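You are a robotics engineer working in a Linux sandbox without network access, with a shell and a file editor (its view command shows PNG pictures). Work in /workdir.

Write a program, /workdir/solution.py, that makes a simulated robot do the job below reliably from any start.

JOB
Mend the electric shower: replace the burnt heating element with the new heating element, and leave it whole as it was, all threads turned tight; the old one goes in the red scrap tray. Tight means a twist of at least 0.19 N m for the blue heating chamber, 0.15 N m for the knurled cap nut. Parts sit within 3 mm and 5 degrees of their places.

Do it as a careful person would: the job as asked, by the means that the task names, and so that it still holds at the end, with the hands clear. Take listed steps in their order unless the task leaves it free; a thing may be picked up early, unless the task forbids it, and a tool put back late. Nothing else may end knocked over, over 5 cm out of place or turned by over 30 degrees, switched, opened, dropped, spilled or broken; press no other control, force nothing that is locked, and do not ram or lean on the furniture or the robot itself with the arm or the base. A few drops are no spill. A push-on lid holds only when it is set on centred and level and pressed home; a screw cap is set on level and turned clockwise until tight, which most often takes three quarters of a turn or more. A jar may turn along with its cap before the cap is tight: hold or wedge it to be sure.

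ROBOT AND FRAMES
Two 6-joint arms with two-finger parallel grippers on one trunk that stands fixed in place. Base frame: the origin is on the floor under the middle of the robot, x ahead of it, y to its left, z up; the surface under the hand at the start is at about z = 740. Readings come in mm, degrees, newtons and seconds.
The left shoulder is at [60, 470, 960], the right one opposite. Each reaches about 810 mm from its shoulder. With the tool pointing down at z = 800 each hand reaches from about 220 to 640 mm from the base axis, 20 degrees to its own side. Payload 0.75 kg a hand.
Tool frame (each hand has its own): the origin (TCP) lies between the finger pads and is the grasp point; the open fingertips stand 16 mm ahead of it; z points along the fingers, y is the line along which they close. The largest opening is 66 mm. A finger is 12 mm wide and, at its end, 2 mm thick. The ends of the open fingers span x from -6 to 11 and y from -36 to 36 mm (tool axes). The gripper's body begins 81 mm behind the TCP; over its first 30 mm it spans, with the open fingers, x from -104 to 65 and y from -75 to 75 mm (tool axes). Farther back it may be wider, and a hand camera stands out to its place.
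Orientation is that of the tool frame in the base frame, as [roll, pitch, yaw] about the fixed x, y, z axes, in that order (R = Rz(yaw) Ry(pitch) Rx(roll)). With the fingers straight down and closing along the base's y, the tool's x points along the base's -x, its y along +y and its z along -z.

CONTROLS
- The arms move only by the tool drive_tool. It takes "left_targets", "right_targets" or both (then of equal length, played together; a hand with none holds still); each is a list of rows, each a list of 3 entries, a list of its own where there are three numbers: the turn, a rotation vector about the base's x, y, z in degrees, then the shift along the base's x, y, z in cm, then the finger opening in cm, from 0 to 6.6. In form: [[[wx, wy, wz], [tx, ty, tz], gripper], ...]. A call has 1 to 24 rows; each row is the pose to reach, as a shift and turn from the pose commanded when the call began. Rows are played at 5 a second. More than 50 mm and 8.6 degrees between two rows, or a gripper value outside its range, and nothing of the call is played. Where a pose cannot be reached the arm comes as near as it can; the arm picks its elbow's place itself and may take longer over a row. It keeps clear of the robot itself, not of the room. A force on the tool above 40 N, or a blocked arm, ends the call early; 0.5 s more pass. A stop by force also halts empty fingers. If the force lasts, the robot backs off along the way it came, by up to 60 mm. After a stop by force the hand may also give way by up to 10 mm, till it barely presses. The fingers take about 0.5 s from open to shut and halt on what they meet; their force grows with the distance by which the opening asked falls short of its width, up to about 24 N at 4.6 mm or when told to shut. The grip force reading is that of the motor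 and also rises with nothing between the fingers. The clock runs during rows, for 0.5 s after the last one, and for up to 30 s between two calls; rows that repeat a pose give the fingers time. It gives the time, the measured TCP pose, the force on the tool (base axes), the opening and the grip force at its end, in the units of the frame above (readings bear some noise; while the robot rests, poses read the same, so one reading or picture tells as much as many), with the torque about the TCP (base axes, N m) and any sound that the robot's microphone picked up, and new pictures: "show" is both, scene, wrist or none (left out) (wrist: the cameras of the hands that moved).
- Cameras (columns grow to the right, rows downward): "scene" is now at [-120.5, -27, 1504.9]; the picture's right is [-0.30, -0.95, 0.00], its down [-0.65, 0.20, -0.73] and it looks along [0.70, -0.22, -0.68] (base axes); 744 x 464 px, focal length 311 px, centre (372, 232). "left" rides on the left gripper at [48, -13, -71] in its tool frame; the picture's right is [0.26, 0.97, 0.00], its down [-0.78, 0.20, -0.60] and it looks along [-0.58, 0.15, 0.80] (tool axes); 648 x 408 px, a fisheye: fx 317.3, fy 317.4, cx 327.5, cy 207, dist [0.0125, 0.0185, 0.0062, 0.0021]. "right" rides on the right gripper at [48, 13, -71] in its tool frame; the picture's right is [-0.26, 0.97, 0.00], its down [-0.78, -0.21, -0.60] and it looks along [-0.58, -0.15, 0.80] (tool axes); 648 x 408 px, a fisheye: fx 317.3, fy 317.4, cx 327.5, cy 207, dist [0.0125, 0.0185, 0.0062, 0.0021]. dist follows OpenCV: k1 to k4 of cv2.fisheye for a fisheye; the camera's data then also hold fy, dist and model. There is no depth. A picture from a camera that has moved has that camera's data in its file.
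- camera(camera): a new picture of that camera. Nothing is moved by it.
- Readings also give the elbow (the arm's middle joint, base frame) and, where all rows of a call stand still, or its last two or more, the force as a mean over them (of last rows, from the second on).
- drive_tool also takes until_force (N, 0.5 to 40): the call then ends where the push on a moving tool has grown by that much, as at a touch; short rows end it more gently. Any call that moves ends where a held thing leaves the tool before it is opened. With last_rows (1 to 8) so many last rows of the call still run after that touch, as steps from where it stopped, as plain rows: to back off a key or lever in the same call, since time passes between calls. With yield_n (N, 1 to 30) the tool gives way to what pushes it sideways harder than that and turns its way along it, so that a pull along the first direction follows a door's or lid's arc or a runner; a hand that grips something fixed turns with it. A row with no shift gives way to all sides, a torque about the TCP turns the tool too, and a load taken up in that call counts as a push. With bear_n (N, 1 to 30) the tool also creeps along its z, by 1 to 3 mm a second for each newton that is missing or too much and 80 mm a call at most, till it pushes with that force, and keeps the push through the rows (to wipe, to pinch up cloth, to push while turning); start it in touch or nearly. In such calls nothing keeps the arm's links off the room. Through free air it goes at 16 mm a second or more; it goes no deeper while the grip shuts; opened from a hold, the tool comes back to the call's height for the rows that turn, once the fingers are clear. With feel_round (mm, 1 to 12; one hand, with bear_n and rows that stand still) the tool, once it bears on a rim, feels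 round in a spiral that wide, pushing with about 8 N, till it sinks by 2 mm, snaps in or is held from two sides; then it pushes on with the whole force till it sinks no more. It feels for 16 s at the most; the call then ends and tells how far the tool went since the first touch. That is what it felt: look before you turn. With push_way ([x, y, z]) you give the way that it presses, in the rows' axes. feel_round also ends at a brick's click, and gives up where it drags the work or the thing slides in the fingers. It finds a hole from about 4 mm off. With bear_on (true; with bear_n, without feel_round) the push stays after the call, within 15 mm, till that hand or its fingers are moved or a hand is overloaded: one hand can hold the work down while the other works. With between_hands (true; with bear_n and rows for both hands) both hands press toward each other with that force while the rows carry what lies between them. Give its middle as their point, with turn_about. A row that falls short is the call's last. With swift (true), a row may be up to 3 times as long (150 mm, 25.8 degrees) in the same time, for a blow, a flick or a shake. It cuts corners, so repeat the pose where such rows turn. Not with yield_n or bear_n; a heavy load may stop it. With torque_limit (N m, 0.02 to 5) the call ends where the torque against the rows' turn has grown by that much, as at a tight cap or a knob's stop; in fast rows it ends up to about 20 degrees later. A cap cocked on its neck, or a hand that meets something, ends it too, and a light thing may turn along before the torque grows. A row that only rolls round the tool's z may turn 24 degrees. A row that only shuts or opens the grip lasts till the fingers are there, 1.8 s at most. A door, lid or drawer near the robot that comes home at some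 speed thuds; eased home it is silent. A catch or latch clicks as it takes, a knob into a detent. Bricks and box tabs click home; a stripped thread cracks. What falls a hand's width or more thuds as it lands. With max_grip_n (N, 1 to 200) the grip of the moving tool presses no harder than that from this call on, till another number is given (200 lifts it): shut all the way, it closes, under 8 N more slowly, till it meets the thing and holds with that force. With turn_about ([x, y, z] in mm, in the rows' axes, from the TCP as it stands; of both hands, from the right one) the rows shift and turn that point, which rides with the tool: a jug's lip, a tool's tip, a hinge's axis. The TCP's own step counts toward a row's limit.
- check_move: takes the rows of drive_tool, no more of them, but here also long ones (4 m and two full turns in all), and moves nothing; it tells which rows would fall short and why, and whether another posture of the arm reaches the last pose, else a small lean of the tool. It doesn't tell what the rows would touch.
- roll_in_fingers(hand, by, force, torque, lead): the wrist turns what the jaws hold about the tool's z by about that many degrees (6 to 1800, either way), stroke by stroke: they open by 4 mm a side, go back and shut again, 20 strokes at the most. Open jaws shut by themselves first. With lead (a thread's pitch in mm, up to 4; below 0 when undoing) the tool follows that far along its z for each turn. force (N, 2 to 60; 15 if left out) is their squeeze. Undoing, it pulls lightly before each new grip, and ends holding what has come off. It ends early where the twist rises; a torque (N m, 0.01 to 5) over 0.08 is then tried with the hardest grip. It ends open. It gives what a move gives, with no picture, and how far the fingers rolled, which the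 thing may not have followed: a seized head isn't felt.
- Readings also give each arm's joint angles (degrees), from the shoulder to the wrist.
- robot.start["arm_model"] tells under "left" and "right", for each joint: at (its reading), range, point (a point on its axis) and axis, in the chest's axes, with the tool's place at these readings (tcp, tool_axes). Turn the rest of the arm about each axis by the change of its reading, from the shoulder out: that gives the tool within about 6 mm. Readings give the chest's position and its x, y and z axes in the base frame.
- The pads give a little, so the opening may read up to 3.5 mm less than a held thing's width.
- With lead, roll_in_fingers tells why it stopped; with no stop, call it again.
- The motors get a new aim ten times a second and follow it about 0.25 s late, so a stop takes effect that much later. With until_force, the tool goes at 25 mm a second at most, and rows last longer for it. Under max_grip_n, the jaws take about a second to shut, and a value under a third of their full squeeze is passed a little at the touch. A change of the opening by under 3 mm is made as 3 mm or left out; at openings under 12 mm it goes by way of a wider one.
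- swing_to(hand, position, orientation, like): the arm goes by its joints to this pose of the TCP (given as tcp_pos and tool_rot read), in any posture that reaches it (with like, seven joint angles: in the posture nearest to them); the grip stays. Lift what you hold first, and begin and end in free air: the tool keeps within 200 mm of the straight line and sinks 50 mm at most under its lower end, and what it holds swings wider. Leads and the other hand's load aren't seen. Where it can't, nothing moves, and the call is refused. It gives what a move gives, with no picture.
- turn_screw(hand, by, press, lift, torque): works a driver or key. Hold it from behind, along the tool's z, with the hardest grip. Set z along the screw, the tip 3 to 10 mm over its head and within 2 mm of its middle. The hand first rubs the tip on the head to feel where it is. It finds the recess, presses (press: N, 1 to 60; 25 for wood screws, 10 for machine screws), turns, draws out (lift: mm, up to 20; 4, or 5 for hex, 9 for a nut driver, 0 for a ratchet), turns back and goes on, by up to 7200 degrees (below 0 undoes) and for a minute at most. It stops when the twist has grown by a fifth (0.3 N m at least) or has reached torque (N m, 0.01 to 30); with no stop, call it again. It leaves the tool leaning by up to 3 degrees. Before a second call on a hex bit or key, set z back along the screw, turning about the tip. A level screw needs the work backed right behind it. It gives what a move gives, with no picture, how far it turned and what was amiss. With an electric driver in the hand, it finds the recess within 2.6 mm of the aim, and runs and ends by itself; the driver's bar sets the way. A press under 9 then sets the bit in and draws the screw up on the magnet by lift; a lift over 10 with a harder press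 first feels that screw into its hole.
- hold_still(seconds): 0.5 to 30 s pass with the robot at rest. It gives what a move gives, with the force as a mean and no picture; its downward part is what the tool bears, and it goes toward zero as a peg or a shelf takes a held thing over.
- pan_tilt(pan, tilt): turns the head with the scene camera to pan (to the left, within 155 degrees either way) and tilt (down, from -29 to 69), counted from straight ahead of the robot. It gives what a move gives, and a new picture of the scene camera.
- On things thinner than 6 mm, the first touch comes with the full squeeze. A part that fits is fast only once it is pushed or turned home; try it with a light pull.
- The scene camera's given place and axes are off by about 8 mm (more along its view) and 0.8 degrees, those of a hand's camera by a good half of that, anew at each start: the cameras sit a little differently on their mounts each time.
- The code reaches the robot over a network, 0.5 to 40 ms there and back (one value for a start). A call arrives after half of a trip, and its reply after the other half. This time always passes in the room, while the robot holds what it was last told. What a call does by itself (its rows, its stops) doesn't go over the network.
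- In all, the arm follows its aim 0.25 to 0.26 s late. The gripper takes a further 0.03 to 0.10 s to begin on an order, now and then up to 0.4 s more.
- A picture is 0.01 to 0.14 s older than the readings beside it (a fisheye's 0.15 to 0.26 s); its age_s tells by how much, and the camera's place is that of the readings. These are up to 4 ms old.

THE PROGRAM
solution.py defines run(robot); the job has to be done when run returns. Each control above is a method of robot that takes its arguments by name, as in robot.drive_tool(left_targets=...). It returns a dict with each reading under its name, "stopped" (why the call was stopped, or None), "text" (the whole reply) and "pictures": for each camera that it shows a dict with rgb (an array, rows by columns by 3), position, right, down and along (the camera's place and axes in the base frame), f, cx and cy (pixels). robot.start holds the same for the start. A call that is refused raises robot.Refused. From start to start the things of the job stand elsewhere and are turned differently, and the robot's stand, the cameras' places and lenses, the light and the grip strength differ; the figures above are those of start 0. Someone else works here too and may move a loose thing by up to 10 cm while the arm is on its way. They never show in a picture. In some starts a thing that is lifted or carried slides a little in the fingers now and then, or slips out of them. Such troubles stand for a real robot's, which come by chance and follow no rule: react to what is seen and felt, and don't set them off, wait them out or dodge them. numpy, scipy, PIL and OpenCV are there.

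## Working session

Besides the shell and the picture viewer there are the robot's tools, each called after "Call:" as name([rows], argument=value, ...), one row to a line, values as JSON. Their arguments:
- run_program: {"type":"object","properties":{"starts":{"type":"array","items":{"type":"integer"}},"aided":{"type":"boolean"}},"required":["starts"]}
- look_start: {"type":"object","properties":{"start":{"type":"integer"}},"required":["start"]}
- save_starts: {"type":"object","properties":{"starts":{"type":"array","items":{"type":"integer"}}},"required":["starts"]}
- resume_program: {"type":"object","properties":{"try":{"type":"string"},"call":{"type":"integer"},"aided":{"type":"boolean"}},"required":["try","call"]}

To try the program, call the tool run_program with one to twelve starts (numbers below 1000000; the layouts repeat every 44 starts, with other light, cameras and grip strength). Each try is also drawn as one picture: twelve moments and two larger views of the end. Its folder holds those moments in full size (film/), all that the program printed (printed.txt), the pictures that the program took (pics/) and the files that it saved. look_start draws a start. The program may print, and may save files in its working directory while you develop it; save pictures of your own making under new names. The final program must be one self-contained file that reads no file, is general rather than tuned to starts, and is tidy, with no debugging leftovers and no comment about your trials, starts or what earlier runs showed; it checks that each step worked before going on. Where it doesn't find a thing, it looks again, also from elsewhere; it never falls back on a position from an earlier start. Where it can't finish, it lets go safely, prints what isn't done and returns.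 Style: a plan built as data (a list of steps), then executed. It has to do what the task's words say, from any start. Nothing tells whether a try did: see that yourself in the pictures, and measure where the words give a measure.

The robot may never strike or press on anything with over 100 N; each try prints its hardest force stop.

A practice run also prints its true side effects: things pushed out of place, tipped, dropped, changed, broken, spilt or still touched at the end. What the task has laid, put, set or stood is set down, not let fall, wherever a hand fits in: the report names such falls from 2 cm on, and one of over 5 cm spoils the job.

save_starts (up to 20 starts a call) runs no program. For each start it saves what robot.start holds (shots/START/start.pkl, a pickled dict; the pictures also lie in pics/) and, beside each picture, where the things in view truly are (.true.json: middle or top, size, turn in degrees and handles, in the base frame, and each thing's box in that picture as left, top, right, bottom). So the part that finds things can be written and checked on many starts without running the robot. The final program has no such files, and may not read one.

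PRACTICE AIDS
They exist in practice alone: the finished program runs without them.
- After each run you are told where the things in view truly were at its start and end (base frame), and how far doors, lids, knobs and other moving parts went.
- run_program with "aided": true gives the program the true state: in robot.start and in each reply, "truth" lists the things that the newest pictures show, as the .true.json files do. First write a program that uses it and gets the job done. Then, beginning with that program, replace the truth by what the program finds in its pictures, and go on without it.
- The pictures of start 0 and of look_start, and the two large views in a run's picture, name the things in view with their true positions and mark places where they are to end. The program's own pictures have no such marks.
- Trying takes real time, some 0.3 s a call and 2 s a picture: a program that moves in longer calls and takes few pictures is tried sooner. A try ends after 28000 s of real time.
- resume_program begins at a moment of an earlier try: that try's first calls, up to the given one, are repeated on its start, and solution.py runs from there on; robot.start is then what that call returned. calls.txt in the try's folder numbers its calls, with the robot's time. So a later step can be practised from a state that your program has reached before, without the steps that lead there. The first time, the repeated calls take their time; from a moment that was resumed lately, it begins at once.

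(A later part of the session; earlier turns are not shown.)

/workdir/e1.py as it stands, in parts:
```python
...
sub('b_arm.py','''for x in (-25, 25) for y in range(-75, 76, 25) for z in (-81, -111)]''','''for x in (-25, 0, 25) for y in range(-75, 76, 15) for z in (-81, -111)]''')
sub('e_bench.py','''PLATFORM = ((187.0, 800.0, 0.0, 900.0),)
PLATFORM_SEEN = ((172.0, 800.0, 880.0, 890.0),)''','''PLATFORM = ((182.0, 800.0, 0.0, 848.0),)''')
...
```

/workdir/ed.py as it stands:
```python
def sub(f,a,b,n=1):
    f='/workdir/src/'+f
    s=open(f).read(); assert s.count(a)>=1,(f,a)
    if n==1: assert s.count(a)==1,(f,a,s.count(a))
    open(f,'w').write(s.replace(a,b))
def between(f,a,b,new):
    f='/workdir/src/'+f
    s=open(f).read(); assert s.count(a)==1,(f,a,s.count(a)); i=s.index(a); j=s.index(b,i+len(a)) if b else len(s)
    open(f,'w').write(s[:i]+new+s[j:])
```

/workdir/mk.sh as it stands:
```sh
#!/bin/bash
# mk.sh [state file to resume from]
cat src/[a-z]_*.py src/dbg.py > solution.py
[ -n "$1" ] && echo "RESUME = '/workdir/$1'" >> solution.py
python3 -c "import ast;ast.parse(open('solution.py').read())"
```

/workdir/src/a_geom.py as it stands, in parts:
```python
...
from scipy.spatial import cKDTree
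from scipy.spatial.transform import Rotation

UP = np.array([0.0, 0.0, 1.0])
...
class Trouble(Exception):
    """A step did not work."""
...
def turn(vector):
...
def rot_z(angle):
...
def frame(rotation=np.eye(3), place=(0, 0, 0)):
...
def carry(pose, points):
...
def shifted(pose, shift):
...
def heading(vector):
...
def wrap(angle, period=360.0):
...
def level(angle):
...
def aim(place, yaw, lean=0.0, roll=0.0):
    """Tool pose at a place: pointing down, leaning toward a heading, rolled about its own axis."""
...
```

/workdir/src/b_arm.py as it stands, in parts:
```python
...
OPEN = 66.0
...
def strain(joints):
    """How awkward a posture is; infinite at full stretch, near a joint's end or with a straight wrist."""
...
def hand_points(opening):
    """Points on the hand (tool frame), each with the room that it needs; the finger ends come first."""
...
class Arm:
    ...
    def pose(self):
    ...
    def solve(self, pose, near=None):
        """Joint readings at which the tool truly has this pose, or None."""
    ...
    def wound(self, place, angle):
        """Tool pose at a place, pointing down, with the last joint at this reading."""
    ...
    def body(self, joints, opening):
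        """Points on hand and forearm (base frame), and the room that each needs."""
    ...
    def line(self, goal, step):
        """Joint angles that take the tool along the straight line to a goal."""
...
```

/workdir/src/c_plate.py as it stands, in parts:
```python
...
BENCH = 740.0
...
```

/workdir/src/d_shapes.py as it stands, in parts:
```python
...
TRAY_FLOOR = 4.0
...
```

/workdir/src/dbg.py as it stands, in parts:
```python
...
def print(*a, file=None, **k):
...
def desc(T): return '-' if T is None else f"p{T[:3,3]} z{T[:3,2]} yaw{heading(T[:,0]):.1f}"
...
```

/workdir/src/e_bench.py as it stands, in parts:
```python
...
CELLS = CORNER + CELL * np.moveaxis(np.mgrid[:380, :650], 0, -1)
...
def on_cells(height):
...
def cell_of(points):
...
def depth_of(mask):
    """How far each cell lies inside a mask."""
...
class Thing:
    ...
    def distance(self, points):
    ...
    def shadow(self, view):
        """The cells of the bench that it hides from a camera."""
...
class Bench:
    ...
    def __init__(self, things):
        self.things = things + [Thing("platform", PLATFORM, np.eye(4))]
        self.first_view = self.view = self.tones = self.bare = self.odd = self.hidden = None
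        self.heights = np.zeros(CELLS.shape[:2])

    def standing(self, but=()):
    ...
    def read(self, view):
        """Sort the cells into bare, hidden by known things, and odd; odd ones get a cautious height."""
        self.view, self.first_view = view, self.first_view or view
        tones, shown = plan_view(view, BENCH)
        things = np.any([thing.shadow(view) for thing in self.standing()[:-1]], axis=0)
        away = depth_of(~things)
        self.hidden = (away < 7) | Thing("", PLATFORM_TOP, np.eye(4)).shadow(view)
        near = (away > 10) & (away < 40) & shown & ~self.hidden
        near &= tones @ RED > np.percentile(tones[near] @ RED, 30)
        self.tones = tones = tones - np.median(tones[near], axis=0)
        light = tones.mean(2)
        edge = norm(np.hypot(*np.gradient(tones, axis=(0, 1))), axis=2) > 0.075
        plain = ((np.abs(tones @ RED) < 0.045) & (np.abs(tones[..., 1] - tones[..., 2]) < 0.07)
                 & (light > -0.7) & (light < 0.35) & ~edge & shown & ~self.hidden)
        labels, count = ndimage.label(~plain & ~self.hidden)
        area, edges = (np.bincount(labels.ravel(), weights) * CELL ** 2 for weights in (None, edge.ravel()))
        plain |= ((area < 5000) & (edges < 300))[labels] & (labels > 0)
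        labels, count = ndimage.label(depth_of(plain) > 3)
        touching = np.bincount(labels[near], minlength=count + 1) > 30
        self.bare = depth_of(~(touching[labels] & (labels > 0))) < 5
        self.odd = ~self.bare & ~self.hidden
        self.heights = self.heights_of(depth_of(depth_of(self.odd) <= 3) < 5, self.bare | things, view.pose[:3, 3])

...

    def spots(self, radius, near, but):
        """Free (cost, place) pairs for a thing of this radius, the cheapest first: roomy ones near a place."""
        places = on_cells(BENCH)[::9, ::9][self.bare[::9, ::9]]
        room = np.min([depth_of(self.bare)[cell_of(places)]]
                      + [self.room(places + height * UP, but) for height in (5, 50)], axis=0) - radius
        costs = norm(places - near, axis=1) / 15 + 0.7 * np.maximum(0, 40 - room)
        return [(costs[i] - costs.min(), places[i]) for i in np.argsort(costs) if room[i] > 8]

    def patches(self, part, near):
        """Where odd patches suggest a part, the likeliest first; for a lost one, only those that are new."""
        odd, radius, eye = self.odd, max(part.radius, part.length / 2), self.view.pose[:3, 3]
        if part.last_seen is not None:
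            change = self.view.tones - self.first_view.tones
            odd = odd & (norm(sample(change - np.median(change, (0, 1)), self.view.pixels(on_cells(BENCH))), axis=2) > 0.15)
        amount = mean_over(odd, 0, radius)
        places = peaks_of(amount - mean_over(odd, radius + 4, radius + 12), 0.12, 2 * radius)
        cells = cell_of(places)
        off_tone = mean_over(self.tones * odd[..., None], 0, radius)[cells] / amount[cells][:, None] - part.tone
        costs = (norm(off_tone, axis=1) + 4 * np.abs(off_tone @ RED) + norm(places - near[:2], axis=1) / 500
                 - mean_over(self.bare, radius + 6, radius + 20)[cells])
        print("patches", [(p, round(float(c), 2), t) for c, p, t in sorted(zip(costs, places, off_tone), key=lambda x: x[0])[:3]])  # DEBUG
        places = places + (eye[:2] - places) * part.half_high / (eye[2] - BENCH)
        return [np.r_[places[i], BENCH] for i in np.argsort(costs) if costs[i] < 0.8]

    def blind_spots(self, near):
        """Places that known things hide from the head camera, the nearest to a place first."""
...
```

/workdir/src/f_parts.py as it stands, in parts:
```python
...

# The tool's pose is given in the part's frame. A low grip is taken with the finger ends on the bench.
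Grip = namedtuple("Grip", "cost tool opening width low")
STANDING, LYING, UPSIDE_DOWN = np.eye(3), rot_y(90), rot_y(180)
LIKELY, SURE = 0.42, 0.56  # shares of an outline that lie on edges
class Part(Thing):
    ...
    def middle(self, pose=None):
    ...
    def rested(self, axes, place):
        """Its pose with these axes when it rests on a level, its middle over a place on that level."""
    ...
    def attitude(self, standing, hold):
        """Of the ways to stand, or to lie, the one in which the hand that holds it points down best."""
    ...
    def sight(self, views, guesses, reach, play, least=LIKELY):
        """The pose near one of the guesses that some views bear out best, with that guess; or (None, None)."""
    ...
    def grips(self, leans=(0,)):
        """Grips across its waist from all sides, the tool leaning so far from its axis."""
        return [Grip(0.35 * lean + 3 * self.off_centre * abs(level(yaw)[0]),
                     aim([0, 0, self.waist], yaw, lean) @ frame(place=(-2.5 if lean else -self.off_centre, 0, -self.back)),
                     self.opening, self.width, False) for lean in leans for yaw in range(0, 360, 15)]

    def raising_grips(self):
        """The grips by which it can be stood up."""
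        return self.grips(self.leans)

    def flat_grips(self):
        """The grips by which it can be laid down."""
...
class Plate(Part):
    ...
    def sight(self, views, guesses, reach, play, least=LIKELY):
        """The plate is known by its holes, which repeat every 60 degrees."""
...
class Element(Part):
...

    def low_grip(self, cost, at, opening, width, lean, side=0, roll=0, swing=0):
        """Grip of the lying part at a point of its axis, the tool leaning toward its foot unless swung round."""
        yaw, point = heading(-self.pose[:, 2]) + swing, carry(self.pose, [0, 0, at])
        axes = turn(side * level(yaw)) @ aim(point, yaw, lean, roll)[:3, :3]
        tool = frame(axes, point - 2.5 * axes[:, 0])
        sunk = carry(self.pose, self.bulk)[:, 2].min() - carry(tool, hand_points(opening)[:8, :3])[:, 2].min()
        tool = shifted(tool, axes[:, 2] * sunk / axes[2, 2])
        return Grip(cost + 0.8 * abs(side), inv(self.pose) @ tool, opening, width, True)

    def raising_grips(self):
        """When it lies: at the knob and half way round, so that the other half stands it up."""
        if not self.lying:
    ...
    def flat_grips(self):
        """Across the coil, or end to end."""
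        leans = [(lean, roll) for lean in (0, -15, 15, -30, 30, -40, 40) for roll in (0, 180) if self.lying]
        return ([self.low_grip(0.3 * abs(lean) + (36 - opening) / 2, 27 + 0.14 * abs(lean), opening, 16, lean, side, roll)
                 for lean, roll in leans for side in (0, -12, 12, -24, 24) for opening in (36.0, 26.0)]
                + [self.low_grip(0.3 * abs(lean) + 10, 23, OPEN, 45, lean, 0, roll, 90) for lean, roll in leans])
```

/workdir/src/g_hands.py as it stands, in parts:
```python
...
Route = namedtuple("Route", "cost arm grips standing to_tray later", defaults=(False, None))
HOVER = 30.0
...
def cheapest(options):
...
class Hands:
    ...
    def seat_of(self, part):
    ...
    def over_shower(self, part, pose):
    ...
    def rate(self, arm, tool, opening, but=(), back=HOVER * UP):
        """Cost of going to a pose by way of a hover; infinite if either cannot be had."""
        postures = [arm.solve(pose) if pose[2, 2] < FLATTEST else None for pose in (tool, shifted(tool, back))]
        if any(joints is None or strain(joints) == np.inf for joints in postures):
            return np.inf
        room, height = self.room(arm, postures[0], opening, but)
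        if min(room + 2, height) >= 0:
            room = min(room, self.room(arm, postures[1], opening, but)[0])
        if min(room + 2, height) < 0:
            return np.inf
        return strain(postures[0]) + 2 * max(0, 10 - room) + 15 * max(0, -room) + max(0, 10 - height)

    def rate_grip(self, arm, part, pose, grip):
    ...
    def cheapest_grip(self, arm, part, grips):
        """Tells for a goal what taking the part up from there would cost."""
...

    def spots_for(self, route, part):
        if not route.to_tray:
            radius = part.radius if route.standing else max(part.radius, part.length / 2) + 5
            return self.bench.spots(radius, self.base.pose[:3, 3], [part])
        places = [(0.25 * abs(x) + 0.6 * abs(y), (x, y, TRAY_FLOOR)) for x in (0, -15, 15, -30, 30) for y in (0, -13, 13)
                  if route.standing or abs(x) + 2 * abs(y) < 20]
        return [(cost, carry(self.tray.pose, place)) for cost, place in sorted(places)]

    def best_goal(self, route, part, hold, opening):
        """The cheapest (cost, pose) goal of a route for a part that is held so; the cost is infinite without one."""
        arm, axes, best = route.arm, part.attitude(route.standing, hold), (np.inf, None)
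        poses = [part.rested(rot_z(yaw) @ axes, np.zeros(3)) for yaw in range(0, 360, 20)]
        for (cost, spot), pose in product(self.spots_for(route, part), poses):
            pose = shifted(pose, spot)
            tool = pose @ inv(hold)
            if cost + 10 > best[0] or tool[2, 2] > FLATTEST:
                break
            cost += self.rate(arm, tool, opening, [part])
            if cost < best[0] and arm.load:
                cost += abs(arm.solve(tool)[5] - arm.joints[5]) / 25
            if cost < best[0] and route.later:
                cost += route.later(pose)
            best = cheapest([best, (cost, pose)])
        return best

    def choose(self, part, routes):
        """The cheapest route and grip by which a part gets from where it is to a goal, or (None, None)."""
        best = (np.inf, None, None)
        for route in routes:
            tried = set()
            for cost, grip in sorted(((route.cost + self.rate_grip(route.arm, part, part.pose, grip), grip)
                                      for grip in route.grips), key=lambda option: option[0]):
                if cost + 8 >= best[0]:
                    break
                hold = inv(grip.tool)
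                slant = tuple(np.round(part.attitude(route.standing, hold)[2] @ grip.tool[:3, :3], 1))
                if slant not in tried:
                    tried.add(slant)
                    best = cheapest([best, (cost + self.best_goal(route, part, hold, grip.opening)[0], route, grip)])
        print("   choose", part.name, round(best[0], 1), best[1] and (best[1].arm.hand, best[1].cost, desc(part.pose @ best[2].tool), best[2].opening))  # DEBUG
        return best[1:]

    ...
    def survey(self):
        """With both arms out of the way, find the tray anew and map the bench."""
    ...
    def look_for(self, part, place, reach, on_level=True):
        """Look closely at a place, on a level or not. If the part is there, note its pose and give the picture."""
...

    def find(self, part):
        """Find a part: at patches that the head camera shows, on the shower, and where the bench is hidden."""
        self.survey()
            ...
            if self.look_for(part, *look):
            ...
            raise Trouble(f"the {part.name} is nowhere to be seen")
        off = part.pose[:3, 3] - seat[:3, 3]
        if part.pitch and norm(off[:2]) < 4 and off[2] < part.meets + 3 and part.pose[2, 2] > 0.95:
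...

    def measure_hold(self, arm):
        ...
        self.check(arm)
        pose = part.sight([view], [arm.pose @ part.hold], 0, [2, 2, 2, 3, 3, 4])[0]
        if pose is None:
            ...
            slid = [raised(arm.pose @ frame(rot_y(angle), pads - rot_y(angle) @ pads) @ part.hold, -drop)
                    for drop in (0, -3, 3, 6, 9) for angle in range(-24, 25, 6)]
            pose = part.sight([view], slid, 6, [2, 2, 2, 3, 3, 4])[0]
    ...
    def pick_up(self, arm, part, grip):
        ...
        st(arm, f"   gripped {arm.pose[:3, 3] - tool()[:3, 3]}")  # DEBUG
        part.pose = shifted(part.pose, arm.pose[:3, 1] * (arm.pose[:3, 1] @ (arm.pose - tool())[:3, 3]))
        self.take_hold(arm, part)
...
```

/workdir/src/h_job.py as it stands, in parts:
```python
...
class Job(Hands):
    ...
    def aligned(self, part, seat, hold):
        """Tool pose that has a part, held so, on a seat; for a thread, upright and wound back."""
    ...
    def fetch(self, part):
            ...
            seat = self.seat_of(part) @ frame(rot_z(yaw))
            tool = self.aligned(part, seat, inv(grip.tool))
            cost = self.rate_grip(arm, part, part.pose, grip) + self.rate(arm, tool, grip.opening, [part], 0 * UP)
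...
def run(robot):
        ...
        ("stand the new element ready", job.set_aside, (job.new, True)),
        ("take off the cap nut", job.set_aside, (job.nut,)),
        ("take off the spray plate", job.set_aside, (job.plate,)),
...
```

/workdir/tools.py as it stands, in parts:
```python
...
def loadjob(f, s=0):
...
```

View /workdir/m.png

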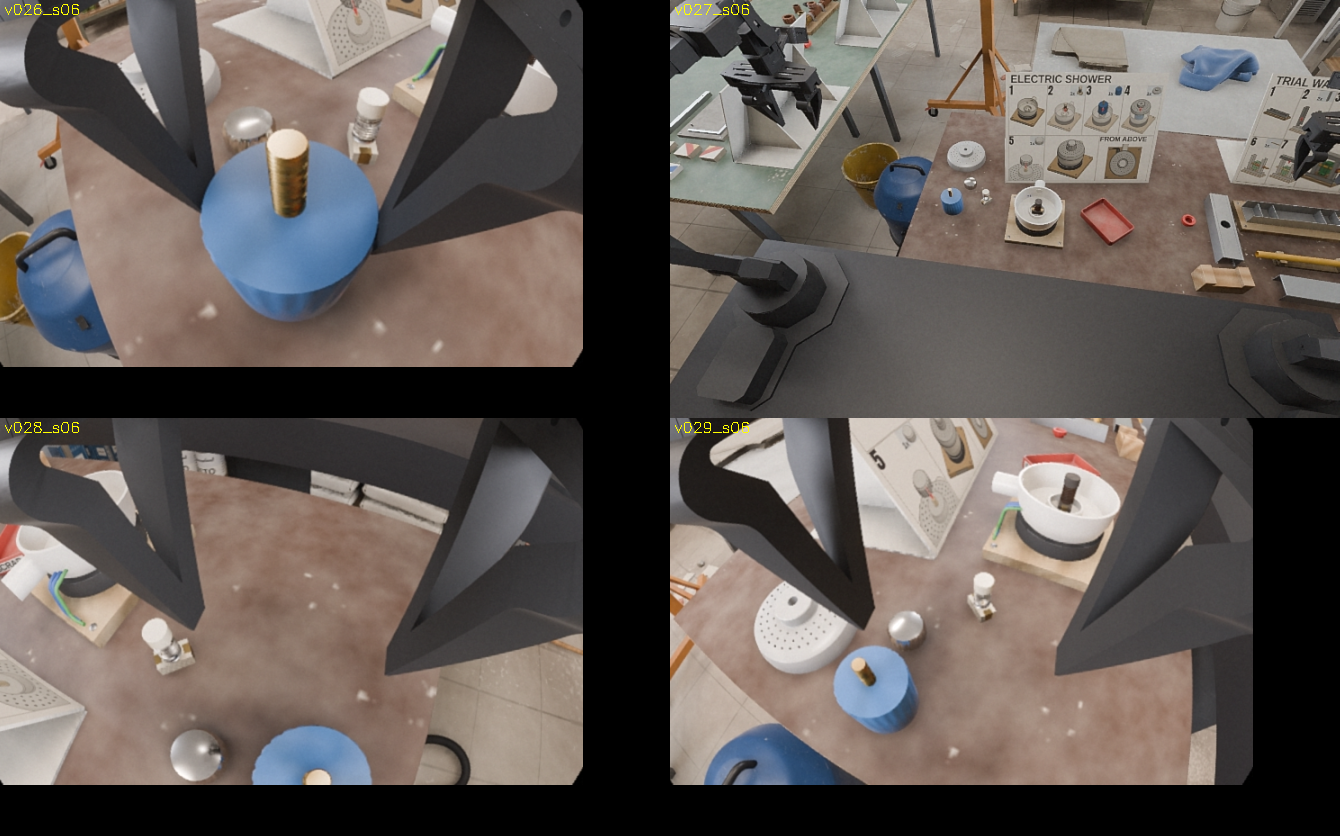

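```bash
cd /workdir && cat > e2.py <<'E'
from ed import *
sub('g_hands.py','''pose = part.sight([view], [arm.pose @ part.hold], 0, [2, 2, 2, 3, 3, 4])[0]''','''pose = part.sight([view], [arm.pose @ part.hold], 0, [2, 2, 2, 3, 3, 4], SURE)[0]''')
sub('g_hands.py','''for drop in (0, -3, 3, 6, 9) for''','''for drop in (0, -3, 3, 6, 9, 12) for''')
between('g_hands.py','''    def find(self, part):''','''        off = part.pose[:3, 3] - seat[:3, 3]''','''    def looks_for(self, part):
        """Where to look for a part: at patches that the head camera shows, on the shower, and where the bench is hidden."""
        seat, lost = self.seat_of(part), part.last_seen is not None
        near = part.last_seen if lost else seat[:3, 3]
        for count in (1, 3):
            self.survey()
            yield from ((place, 18) for place in self.bench.patches(part, near)[:count])
        if lost and all(other.seat < part.seat for other in self.parts if other.fitted):
            yield part.middle(seat), 50, False
        if lost and not self.over_shower(part, frame(place=near)):
            yield np.r_[near[:2], BENCH], 36
        yield from ((place, 36) for place in self.bench.blind_spots(near)[:6])

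    def find(self, part):
        if not any(self.look_for(part, *look) for look in self.looks_for(part)):
            raise Trouble(f"the {part.name} is nowhere to be seen")
        seat = self.seat_of(part)
''')
between('g_hands.py','''    def spots_for(self, route, part):''','''    def best_goal''','''    def spots_on_bench(self, part, radius):
        """Free (cost, place) pairs, the cheapest first; a spot costs more if a wide part will need its room."""
        near = self.base.pose[:3, 3]
        costs, places = self.bench.spots(radius, near, [part])
        for other in self.parts:
            if other.fitted and other.radius > 25 and other is not part:
                later, theirs = self.bench.spots(other.radius, near, [part])
                usable = (cdist(places, theirs) > radius + other.radius + 20) & (cdist([self.left.shoulder], theirs) < 615)
                costs = costs + np.where(usable, later, 150).min(1, initial=150)
        return [(costs[i] - costs.min(), places[i]) for i in np.argsort(costs)]

    def spots_for(self, route, part):
        if not route.to_tray:
            return self.spots_on_bench(part, part.radius if route.standing else max(part.radius, part.length / 2) + 5)
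        places = [(0.25 * abs(x) + 0.6 * abs(y), (x, y, TRAY_FLOOR)) for x in (0, -15, 15, -30, 30) for y in (0, -13, 13)
                  if route.standing or abs(x) + 2 * abs(y) < 20]
        return [(cost, carry(self.tray.pose, place)) for cost, place in sorted(places)]

''')
between('e_bench.py','''    def spots(self''','''    def patches''','''    def spots(self, radius, near, but):
        """Costs and places of the free spots for a thing of this radius; roomy ones near a place are cheap."""
        places = on_cells(BENCH)[::9, ::9][self.bare[::9, ::9]]
        room = np.min([depth_of(self.bare)[cell_of(places)]]
                      + [self.room(places + height * UP, but) for height in (5, 50)], axis=0) - radius
        costs = norm(places - near, axis=1) / 15 + 0.7 * np.maximum(0, 40 - room)
        return costs[room > 8], places[room > 8]

''')
sub('a_geom.py','''from scipy.spatial.transform''','''from scipy.spatial.distance import cdist
from scipy.spatial.transform''')
sub('e_bench.py','''        self.bare = depth_of(~(touching[labels] & (labels > 0))) < 5
''','''        self.bare = (depth_of(~(touching[labels] & (labels > 0))) < 5) | (self.bare & self.hidden)
''')
sub('e_bench.py','''self.first_view = self.view = self.tones = self.bare = self.odd = self.hidden = None
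        self.heights = np.zeros(CELLS.shape[:2])''','''self.first_view = self.view = self.tones = self.odd = self.hidden = None
        self.heights, self.bare = np.zeros(CELLS.shape[:2]), np.zeros(CELLS.shape[:2], bool)''')
sub('h_job.py','''        ("take off the cap nut",''','''        ("map the bench anew", job.survey, ()),
        ("take off the cap nut",''')
E
python3 e2.py; ./mk.sh; cat > t15.py <<'E'
from tools import *
import time
def routes_for(job,part):
    left,right=job.arms
    from_above = job.cheapest_grip(left, part, part.grips()[::2])
    raising, flat = part.raising_grips(), part.flat_grips()
    to_raise, to_shift = (job.cheapest_grip(left, part, grips) for grips in (raising, sorted(flat, key=lambda grip: grip.cost)[:2]))
    return [Route(0, left, raising, True, later=from_above), Route(25, left, flat, False, later=to_raise),
            Route(30, right, [] if part.lying else raising, True, later=from_above),
            Route(45, right, flat, False, later=lambda pose: min(to_raise(pose), 25 + to_shift(pose)))]
if __name__=='__main__':
  for f in ('runs/025_start13/state_04.pkl','runs/025_start13/state_09.pkl','runs/021_start13/state_04.pkl','runs/021_start13/state_09.pkl'):
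    job=loadjob(f); job.bench.read(job.bench.view); part=job.new; t=time.time()
    route,grip=job.choose(part,routes_for(job,part)); print(f,time.time()-t)
    if route: print('    room',job.room(route.arm,route.arm.solve(part.pose@grip.tool),grip.opening,[part]), desc(job.best_goal(route,part,inv(grip.tool),grip.opening)[1]))
E
python3 t15.py
```

```text
   choose new element inf None
runs/025_start13/state_04.pkl 0.08161520957946777
   choose new element inf None
runs/025_start13/state_09.pkl 8.543307781219482
   choose new element inf None
runs/021_start13/state_04.pkl 0.08046627044677734
   choose new element inf None
runs/021_start13/state_09.pkl 8.363495349884033
```

```bash
cd /workdir && cat > t16.py <<'E'
from tools import *
from collections import Counter
def why(job,arm,part,pose,g):
    tool=pose@g.tool
    js=[arm.solve(p) for p in (tool, shifted(tool,-HOVER*tool[:3,2]))]
    if any(j is None for j in js): return -99,'unreach'
    if any(strain(j)==np.inf for j in js): return -98,'strain '+str(js[0].round())
    pts,needs=arm.body(js[0],g.opening)
    r={t.name:(t.distance(pts)-needs).min() for t in job.bench.standing([part])}
    hh=job.bench.heights[cell_of(pts)]
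    r['map']=(np.where(hh>0,0.7*(pts[:,2]-BENCH-hh),99)-needs).min()
    k=sorted(r,key=r.get)
    return r[k[0]],f'{k[0]} {r[k[0]]:.1f} {k[1]} {r[k[1]]:.1f} h{job.room(arm,js[0],g.opening,[part])[1]:.0f} j{js[0].round()}'
if __name__=='__main__':
  job=loadjob('runs/025_start13/state_04.pkl'); job.bench.read(job.bench.view); part=job.new
  for arm in job.arms:
    rows=[]
    for lean,roll,side,swing in product(range(-45,46,5),(0,180),range(-24,25,4),(0,-15,15,-30,30,90)):
        g=part.low_grip(0,27 if swing<90 else 23,30.0 if swing<90 else OPEN,16,lean,side,roll,swing)
        rows.append((*why(job,arm,part,part.pose,g),lean,roll,side,swing))
    print(arm.hand,Counter(r[1].split()[0] for r in rows))
    for sw in (0,-15,15,-30,30,90):
        for r in sorted([r for r in rows if r[-1]==sw],reverse=True)[:3]: print('  ',r[1:])
E
python3 t16.py
```

```text
left Counter({'platform': 1024, 'spray': 713, 'unreach': 527, 'strain': 355, 'heating': 237, 'shower': 108})
   ('shower 5.9 spray plate 6.6 h6 j[ 52.  37. 113.  80.  32.  44.]', -40, 0, -4, 0)
   ('platform 5.6 shower 7.0 h-6 j[ 51.  37. 116.  95.  34.  26.]', -45, 0, -8, 0)
   ('shower 4.1 spray plate 4.4 h14 j[  53.   36.  112.   79.   31. -135.]', -40, 180, -4, 0)
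   ('shower 11.6 platform 12.8 h4 j[ 51.  36. 115.  90.  33.  12.]', -40, 0, -20, -15)
   ('shower 11.2 platform 16.1 h-8 j[ 49.  38. 117.  98.  39.  -1.]', -45, 0, -24, -15)
   ('spray plate 11.0 shower 11.1 h4 j[ 51.  37. 113.  82.  35.  22.]', -40, 0, -16, -15)
   ('shower 4.9 platform 9.3 h-6 j[ 51.  37. 116.  94.  35.  49.]', -45, 0, 8, 15)
   ('shower 4.8 platform 9.7 h13 j[  53.   36.  113.   81.   31. -117.]', -40, 180, 8, 15)
   ('shower 4.8 platform 9.7 h6 j[ 52.  36. 113.  82.  31.  61.]', -40, 0, 8, 15)
   ('spray plate 8.1 platform 8.3 h14 j[  56.   33.  113.   70.   24. -158.]', -25, 180, -24, -30)
   ('spray plate 7.5 platform 10.9 h15 j[ 55.  34. 113.  70.  24.  21.]', -25, 0, -24, -30)
   ('spray plate 7.0 platform 8.3 h18 j[ 58.  33. 110.  50.  22.  45.]', -20, 0, -20, -30)
   ('platform 8.8 shower 8.9 h12 j[ 52.  36. 112.  76.  32. -94.]', -35, 180, 20, 30)
   ('shower 8.3 platform 10.1 h3 j[ 50.  37. 115.  88.  37.  74.]', -40, 0, 24, 30)
   ('shower 8.1 spray plate 9.4 h14 j[ 53.  36. 108.  63.  33. -80.]', -30, 180, 20, 30)
   ('platform 8.2 spray plate 8.9 h18 j[ 58.  32. 109.  37.  25.   2.]', -5, 180, 24, 90)
   ('spray plate 3.8 platform 4.0 h21 j[ 61.  34. 104.  16.  29.  24.]', -5, 180, 16, 90)
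   ('spray plate 3.7 platform 6.0 h20 j[ 60.  33. 106.  26.  27.  14.]', -5, 180, 20, 90)
right Counter({'unreach': 1314, 'platform': 699, 'strain': 381, 'spray': 355, 'heating': 190, 'shower': 20, 'cap': 5})
   ('spray plate -4.8 shower -4.2 h9 j[ 59.  41. 104. 100.  24. -92.]', 40, 0, 24, 0)
   ('platform -5.7 shower -5.2 h3 j[ 59.  41. 105. 103.  24.  86.]', 40, 180, 24, 0)
   ('spray plate -7.4 shower -7.1 h12 j[ 60.  41. 100.  79.  21. -72.]', 35, 0, 20, 0)
   ('spray plate -6.2 shower -2.9 h14 j[ 61.  41.  97.  56.  21. -34.]', 25, 0, 24, -15)
   ('platform -6.7 spray plate -6.1 h26 j[68. 55. 61.  2. 64. 15.]', 0, 0, 0, -15)
   ('platform -7.0 spray plate -2.2 h24 j[69. 60. 50. -1. 75. 17.]', -5, 0, -4, -15)
   ('spray plate -6.2 shower -6.1 h8 j[  59.   42.  103.  101.   25. -111.]', 45, 0, 12, 15)
   ('heating chamber -7.9 spray plate -7.6 h21 j[ 61.  51.  70.  23.  57. 148.]', 10, 180, 16, 15)
   ('spray plate -7.9 shower -6.2 h-7 j[ 58.  42. 104. 103.  25.  67.]', 45, 180, 12, 15)
   ('spray plate 1.2 platform 1.4 h24 j[70. 63. 45. -3. 81. 33.]', -5, 0, -8, -30)
   ('platform -1.1 spray plate -0.8 h25 j[69. 56. 58. -2. 68. 32.]', 0, 0, -4, -30)
   ('spray plate -3.6 platform -3.3 h25 j[69. 51. 68. -1. 56. 32.]', 5, 0, 0, -30)
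   ('spray plate -6.3 shower -5.9 h21 j[ 62.  58.  55.  18.  73. 139.]', 5, 180, 16, 30)
   ('spray plate -6.3 shower -5.0 h20 j[ 61.  56.  60.  22.  66. -44.]', 10, 0, 16, 30)
   ('spray plate -6.7 shower -5.7 h21 j[ 62.  59.  53.  18.  74. -41.]', 5, 0, 16, 30)
   ('spray plate -0.1 platform 0.3 h23 j[70. 63. 44. -3. 81. 92.]', -5, 180, 8, 90)
   ('platform -1.4 spray plate -1.2 h24 j[70. 59. 53. -4. 72. 93.]', -5, 180, 4, 90)
   ('platform -2.8 spray plate -1.7 h25 j[70. 55. 60. -4. 64. 94.]', -5, 180, 0, 90)
```

```bash
cd /workdir && cat > e3.py <<'E'
from ed import *
sub('f_parts.py','''# The tool's pose is given in the part's frame. A low grip is taken with the finger ends on the bench.
Grip = namedtuple("Grip", "cost tool opening width low")''','''# The tool's pose in the part's frame, and the part's in the tool's once the fingers have shut and swung it into line.
# A low grip is taken with the finger ends on the bench.
Grip = namedtuple("Grip", "cost tool hold opening width low")''')
between('f_parts.py','''        return [Grip(0.35 * lean''','''    def raising_grips(self):
        """The grips by which''','''        tools = [(0.35 * lean + 3 * self.off_centre * abs(level(yaw)[0]),
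                  aim([0, 0, self.waist], yaw, lean) @ frame(place=(-2.5 if lean else -self.off_centre, 0, -self.back)))
                 for lean in leans for yaw in range(0, 360, 15)]
        return [Grip(cost, tool, inv(tool), self.opening, self.width, False) for cost, tool in tools]

''')
between('f_parts.py','''    def low_grip(self''','''    def raising_grips(self):
        """When it lies''','''    def low_grip(self, cost, at, opening, width, lean, side=0, roll=0, swing=0):
        """Grip of the lying part at a point of its axis, the tool leaning toward its foot unless swung round."""
        point, tools = carry(self.pose, [0, 0, at]), []
        for yaw in heading(-self.pose[:, 2]) + np.array([swing, swing - wrap(swing, 90)]):
            axes = turn(side * level(yaw)) @ aim(point, yaw, lean, roll)[:3, :3]
            tool = frame(axes, point - 2.5 * axes[:, 0])
            sunk = carry(self.pose, self.bulk)[:, 2].min() - carry(tool, hand_points(opening)[:8, :3])[:, 2].min()
            tools.append(inv(self.pose) @ shifted(tool, axes[:, 2] * sunk / axes[2, 2]))
        return Grip(cost + 0.8 * abs(side) + 1.5 * abs(wrap(swing, 90)), tools[0], inv(tools[1]), opening, width, True)

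''')
between('f_parts.py','''        return ([self.low_grip(0.3 * abs(lean) + (36''','''                + [self.low_grip(0.3 * abs(lean) + 10''','''        return ([self.low_grip(0.3 * abs(lean) + (36 - opening) / 2, 27 + 0.14 * abs(lean), opening, 16, lean, side, roll, swing)
                 for lean, roll in leans for side in (0, -12, 12, -24, 24)
                 for opening, swing in ((36.0, 0), (26.0, 0), (32.0, -15), (32.0, 15))]
''')
between('g_hands.py','''                hold = inv(grip.tool)
''','''        print("   choose"''','''                slant = tuple(np.round(grip.hold[:3, :3].T @ part.attitude(route.standing, grip.hold)[2], 1))
                if slant not in tried:
                    tried.add(slant)
                    best = cheapest([best, (cost + self.best_goal(route, part, grip.hold, grip.opening)[0], route, grip)])
''')
sub('g_hands.py','''        part.pose = shifted(part.pose, arm.pose[:3, 1] * (arm.pose[:3, 1] @ (arm.pose - tool())[:3, 3]))''','''        squeezed = arm.pose[:3, 1] * (arm.pose[:3, 1] @ (arm.pose - tool())[:3, 3])
        part.pose = shifted(part.pose @ grip.tool @ grip.hold, squeezed)''')
sub('h_job.py','''self.aligned(part, seat, inv(grip.tool))''','''self.aligned(part, seat, grip.hold)''')
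E
python3 e3.py; ./mk.sh; sed -i 's/inv(grip.tool)/grip.hold/' t15.py; python3 t15.py
```

```text
   choose new element 119.6 ('left', 25, 'p[251.99  38.36 761.13] z[-0.15 -0.51 -0.85] yaw46.7', 32.0)
runs/025_start13/state_04.pkl 3.2582249641418457
    room (np.float64(2.3396755682185812), np.float64(16.079536217521763)) p[278.39 130.14 748.1 ] z[0.94 0.34 0.02] yaw110.0
   choose new element inf None
runs/025_start13/state_09.pkl 8.83010482788086
   choose new element 119.7 ('left', 25, 'p[251.79  38.83 760.93] z[-0.15 -0.51 -0.85] yaw46.9', 32.0)
runs/021_start13/state_04.pkl 2.3007171154022217
    room (np.float64(2.1402544552108793), np.float64(15.880114999960597)) p[278.39 130.14 748.1 ] z[0.94 0.34 0.02] yaw110.0
   choose new element inf None
runs/021_start13/state_09.pkl 8.71565294265747
```

```bash
cd /workdir && python3 - <<'E'
from ed import *
sub('g_hands.py','''2 * max(0, 10 - room) + 15 * max(0, -room)''','''0.25 * max(0, 12 - room) ** 2''')
E
./mk.sh; cat > t17.py <<'E'
from t15 import *
import tools
tools.print=lambda *a,**k:None
import builtins; P=builtins.print
rng=np.random.default_rng(int(sys.argv[1]))
name=sys.argv[2]
for f in sys.argv[3:]:
    job=loadjob(f); job.bench.read(job.bench.view); part=getattr(job,name); home=part.middle(); res=[]
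    while len(res)<8:
        part.pose=None
        place=home+rng.random()*(job.base.pose[:3,3]-home)+rng.normal(0,35,3); place[2]=BENCH
        pose=part.rested(rot_z(rng.uniform(0,360))@part.rests[0 if name=='new' else 1],place)
        if job.bench.room(carry(pose,part.bulk)+2*UP).min()<0.5: continue
        part.pose=pose; t=time.time(); chain=[]
        for i in range(4):
            route,grip=job.choose(part,routes_for(job,part))
            if route is None: 
                feas=any(job.rate_grip(r.arm,part,part.pose,g)<np.inf for r in routes_for(job,part) for g in r.grips)
                chain.append('NOGOAL' if feas else 'NOGRIP'); break
            chain.append(route.cost); part.pose=job.best_goal(route,part,grip.hold,grip.opening)[1]
            if route.standing: break
        res.append(f"{chain}".replace(' ','')+(f"@{place[:2].round()}" if isinstance(chain[-1],str) else ''))
    P(f[5:16],job.base.pose[:2,3].round(),' '.join(res),flush=True)
E
(python3 t17.py 1 new runs/025_start{37,38,39,40,41}/state_09.pkl > o1.txt &  python3 t17.py 2 new runs/025_start{42,43,6,18,29}/state_09.pkl > o2.txt; wait); cat o1.txt o2.txt
```

```text
025_start37 [437.  57.] [25,0] [25,0] [25,0] [25,0] [25,0] [25,0] [25,0] [25,0]
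025_start38 [479. 210.] [25,0] [25,0] [25,0] [25,0] [25,0] [25,0] [25,0] [25,0]
025_start39 [377.  -7.] [25,0] [25,0] [25,0] [25,0] [25,0] [25,0] [25,0] [25,0]
025_start40 [428.  99.] [25,0] [25,0] [0] [25,0] [25,0] [25,0] [25,0] [25,0]
025_start41 [420. 141.] [25,0] [25,0] [25,0] [0] [25,0] [25,0] [25,0] [25,0]
025_start42 [483. 139.] [25,0] [25,0] [25,0] [0] [25,0] [0] [25,0] [25,0]
025_start43 [477.  87.] [25,0] [25,0] [25,0] [25,0] [0] [25,0] [25,0] [25,0]
025_start6/ [269. 265.] [25,25,0] [25,25,0] [25,0] [25,0] [25,0] [25,0] [25,0] [25,0]
025_start18 [479. 152.] [25,0] [25,0] [25,0] [25,0] [0] [25,0] [25,0] [25,0]
025_start29 [530. 191.] [25,0] [25,0] [25,0] [0] [25,0] [25,0] [25,0] [25,0]
```

```bash
cd /workdir && cat > t18.py <<'E'
from t15 import *
import tools
tools.print=lambda *a,**k:None
import builtins; P=builtins.print
for f in sys.argv[1:]:
    job=loadjob(f); left=job.left; out=[]
    # the map as it would be after a new survey
    b=job.bench; now=job.new.pose; job.new.pose=None
    things=np.any([t.shadow(b.view) for t in b.standing()[:-1]],axis=0); plat=Thing("",PLATFORM_TOP,np.eye(4)).shadow(b.view)
    old=b.hidden&(depth_of(~things)>=7)&~plat&(CELLS[...,0]>252); job.new.pose=now
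    b.bare|=old
    for part in (job.nut,job.plate,job.chamber):
        fa=job.cheapest_grip(left,part,part.grips()[::2])
        if part.pitch:
            hold=inv(left.wound(carry(part.pose,[0,0,part.grip]),160))@part.pose
            part.pose,part.fitted=None,False
            c,goal=job.best_goal(Route(0,left,(),True,later=fa),part,hold,part.opening)
        else:
            r,g=job.choose(part,routes_for(job,part)); part.pose,part.fitted=None,False
            c,goal=job.best_goal(r,part,g.hold,g.opening) if r else (np.inf,None)
        part.pose=goal; out.append(f"{c:.0f}@{None if goal is None else goal[:2,3].round()}")
    job.burnt.pose=None; job.burnt.fitted=False
    for part in (job.new,job.chamber,job.plate,job.nut):
        if part.pose is None: continue
        out.append(f"{job.cheapest_grip(left,part,part.grips())(part.pose):.0f}")
        part.pose=job.seat_of(part)
    P(f[5:16],job.base.pose[:2,3].round(),now[:2,3].round(),' '.join(out),flush=True)
E
L=$(ls runs/02[2-5]_*/state_04.pkl); (python3 t18.py $(echo "$L" | awk 'NR%2') > o1.txt & python3 t18.py $(echo "$L" | awk 'NR%2==0') > o2.txt; wait); cat o1.txt o2.txt | sort -k2 | sed 's/\.//g'
```

```text
022_start6/ [269 265] [318 136] 6@[300  48] inf@None 15@[372 -24] 3 4 0
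025_start6/ [269 265] [318 138] 5@[300  66] 32@[318 696] 14@[372 -24] 2 4 5 0
025_start13 [367 -11] [263  62] 11@[300 120] 10@[336 228] 13@[372 120] inf 0 3 3
023_start17 [373 -11] [337 137] 18@[408 120] 16@[408 228] 23@[300 192] 5 3 1 7
025_start17 [373 -11] [409 156] 11@[336 138] 24@[318 228] inf@None 3 3 2
025_start39 [377  -7] [427 137] 8@[318 138] 1@[516 210] 7@[372 210] 4 1 0 2
022_start10 [406  30] [409 174] 9@[336 174] 1@[516 210] 11@[390 264] 1 3 0 4
023_start20 [409  35] [371 175] 14@[354 246] 17@[480 210] 21@[300 174] 3 3 1 5
022_start11 [419  40] [393 191] 11@[318 174] 16@[336 282] 9@[462 282] 2 2 5 4
024_start32 [419  43] [391 192] 12@[318 174] 1@[480 264] 10@[336 264] 2 4 0 4
023_start15 [419 133] [427 282] 7@[372  -6] 3@[498 354] 10@[318 282] 3 4 1 2
025_start41 [420 141] [407 282] 8@[480 300] 1@[588 372] 10@[318 300] 3 5 0 2
024_start30 [421  37] [391 173] 10@[318 174] 7@[588 228] 3@[462 210] 2 0 3 4
022_start4/ [421 147] [427 300] 13@[354 300] 10@[534 336] 14@[408 390] 2 4 1 6
024_start27 [424  45] [409 191] 5@[480 192] 1@[552 282] 8@[318 192] 1 2 0 1
023_start16 [425  41] [336 174] 10@[318 246] 14@[426 228] 10@[300  48] 3 0 1 5
023_start19 [427  50] [409 191] 10@[300 192] 2@[462 282] 10@[318 282] 2 5 1 4
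022_start7/ [427  92] [427 246] 8@[318 -42] 7@[498 318] 12@[318 246] 2 3 1 2
022_start9/ [428  50] [426 192] 11@[336 192] 4@[534 228] 13@[390 264] 1 2 1 4
025_start40 [428  99] [427 245] 11@[354 246] 7@[534 318] 15@[390 336] 2 3 0 5
022_start5/ [429  50] [427 192] 10@[336 192] 1@[516 264] 8@[390 264] 1 2 0 4
022_start0/ [429  52] [410 191] 10@[318 192] 6@[444 282] 12@[318 282] 2 5 2 4
023_start22 [429 107] [392 245] 10@[318 -42] 16@[336 336] 8@[462 282] 3 3 5 2
024_start33 [433  90] [426 229] 10@[354 228] 1@[534 282] 6@[408 318] 1 2 0 3
022_start1/ [434  36] [391 174] 9@[300  12] 1@[480 246] 11@[318 228] 2 2 1 2
024_start25 [434 142] [427 281] 11@[336 282] 3@[462 372] 9@[390  -6] 2 3 1 5
025_start37 [437  57] [373 192] 8@[300 138] 1@[480 246] 9@[354 282] 2 3 0 3
024_start26 [438  50] [410 192] 7@[300  84] 2@[480 282] 6@[318 192] 1 1 1 0
022_start3/ [458  74] [426 228] 5@[318  48] 6@[498 318] 10@[336 228] 2 3 1 1
023_start14 [466  85] [463 229] 12@[372 228] 6@[570 282] 11@[426 300] 1 2 0 4
023_start23 [468  97] [445 262] 3@[336  12] 1@[534 336] 10@[354 246] 2 4 0 0
022_start8/ [470  87] [461 228] 8@[336  66] 1@[552 300] 7@[372 228] 1 2 1 2
023_start21 [475  94] [445 247] 10@[372 228] 2@[534 318] 9@[390 318] 1 3 1 3
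023_start24 [476  93] [445 244] 6@[336  84] 1@[552 282] 8@[354 246] 1 2 0 2
025_start43 [477  87] [446 228] 7@[336 120] 8@[390 318] 10@[516 264] 1 2 3 1
022_start2/ [478 203] [481 354] 7@[462  66] 1@[588 408] 10@[390 354] 1 4 0 3
024_start34 [479  82] [463 227] 8@[354 228] 2@[516 318] 8@[372 318] 2 3 0 3
025_start18 [479 152] [445 300] 9@[408  12] 3@[552 354] 12@[354 300] 2 4 1 2
023_start18 [479 152] [463 299] 9@[408  12] 7@[552 390] 11@[372 300] 1 3 1 2
025_start38 [479 210] [442 354] 9@[498 390] 11@[390 444] 14@[336 228] 3 3 5 2
023_start12 [481 100] [481 245] 10@[390 246] 1@[588 300] 10@[444 318] 1 1 0 3
025_start42 [483 139] [443 282] 11@[390  -6] 1@[552 336] 8@[354 282] 1 3 0 4
024_start28 [515 132] [445 280] 5@[372 138] 10@[498 372] 11@[390 228] 3 2 1 1
024_start31 [517 135] [444 284] 9@[390 228] 5@[516 354] 9@[390 354] 3 4 1 4
024_start35 [526 147] [391 174] 8@[426 282] 5@[624 354] 3@[498 336] 1 0 2 3
024_start29 [530 190] [482 337] 8@[390 192] 1@[588 390] 8@[408 390] 1 3 0 3
025_start29 [530 191] [478 339] 9@[390 174] 1@[588 390] 8@[408 390] 1 3 0 3
024_start36 [532 150] [513 300] 8@[426 282] 11@[606 372] 11@[462 372] 1 1 1 2
```

```bash
cd /workdir && python3 t12.py runs/022_start6/state_04.pkl runs/025_start6/state_07.pkl
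```

```text
(no output)
```

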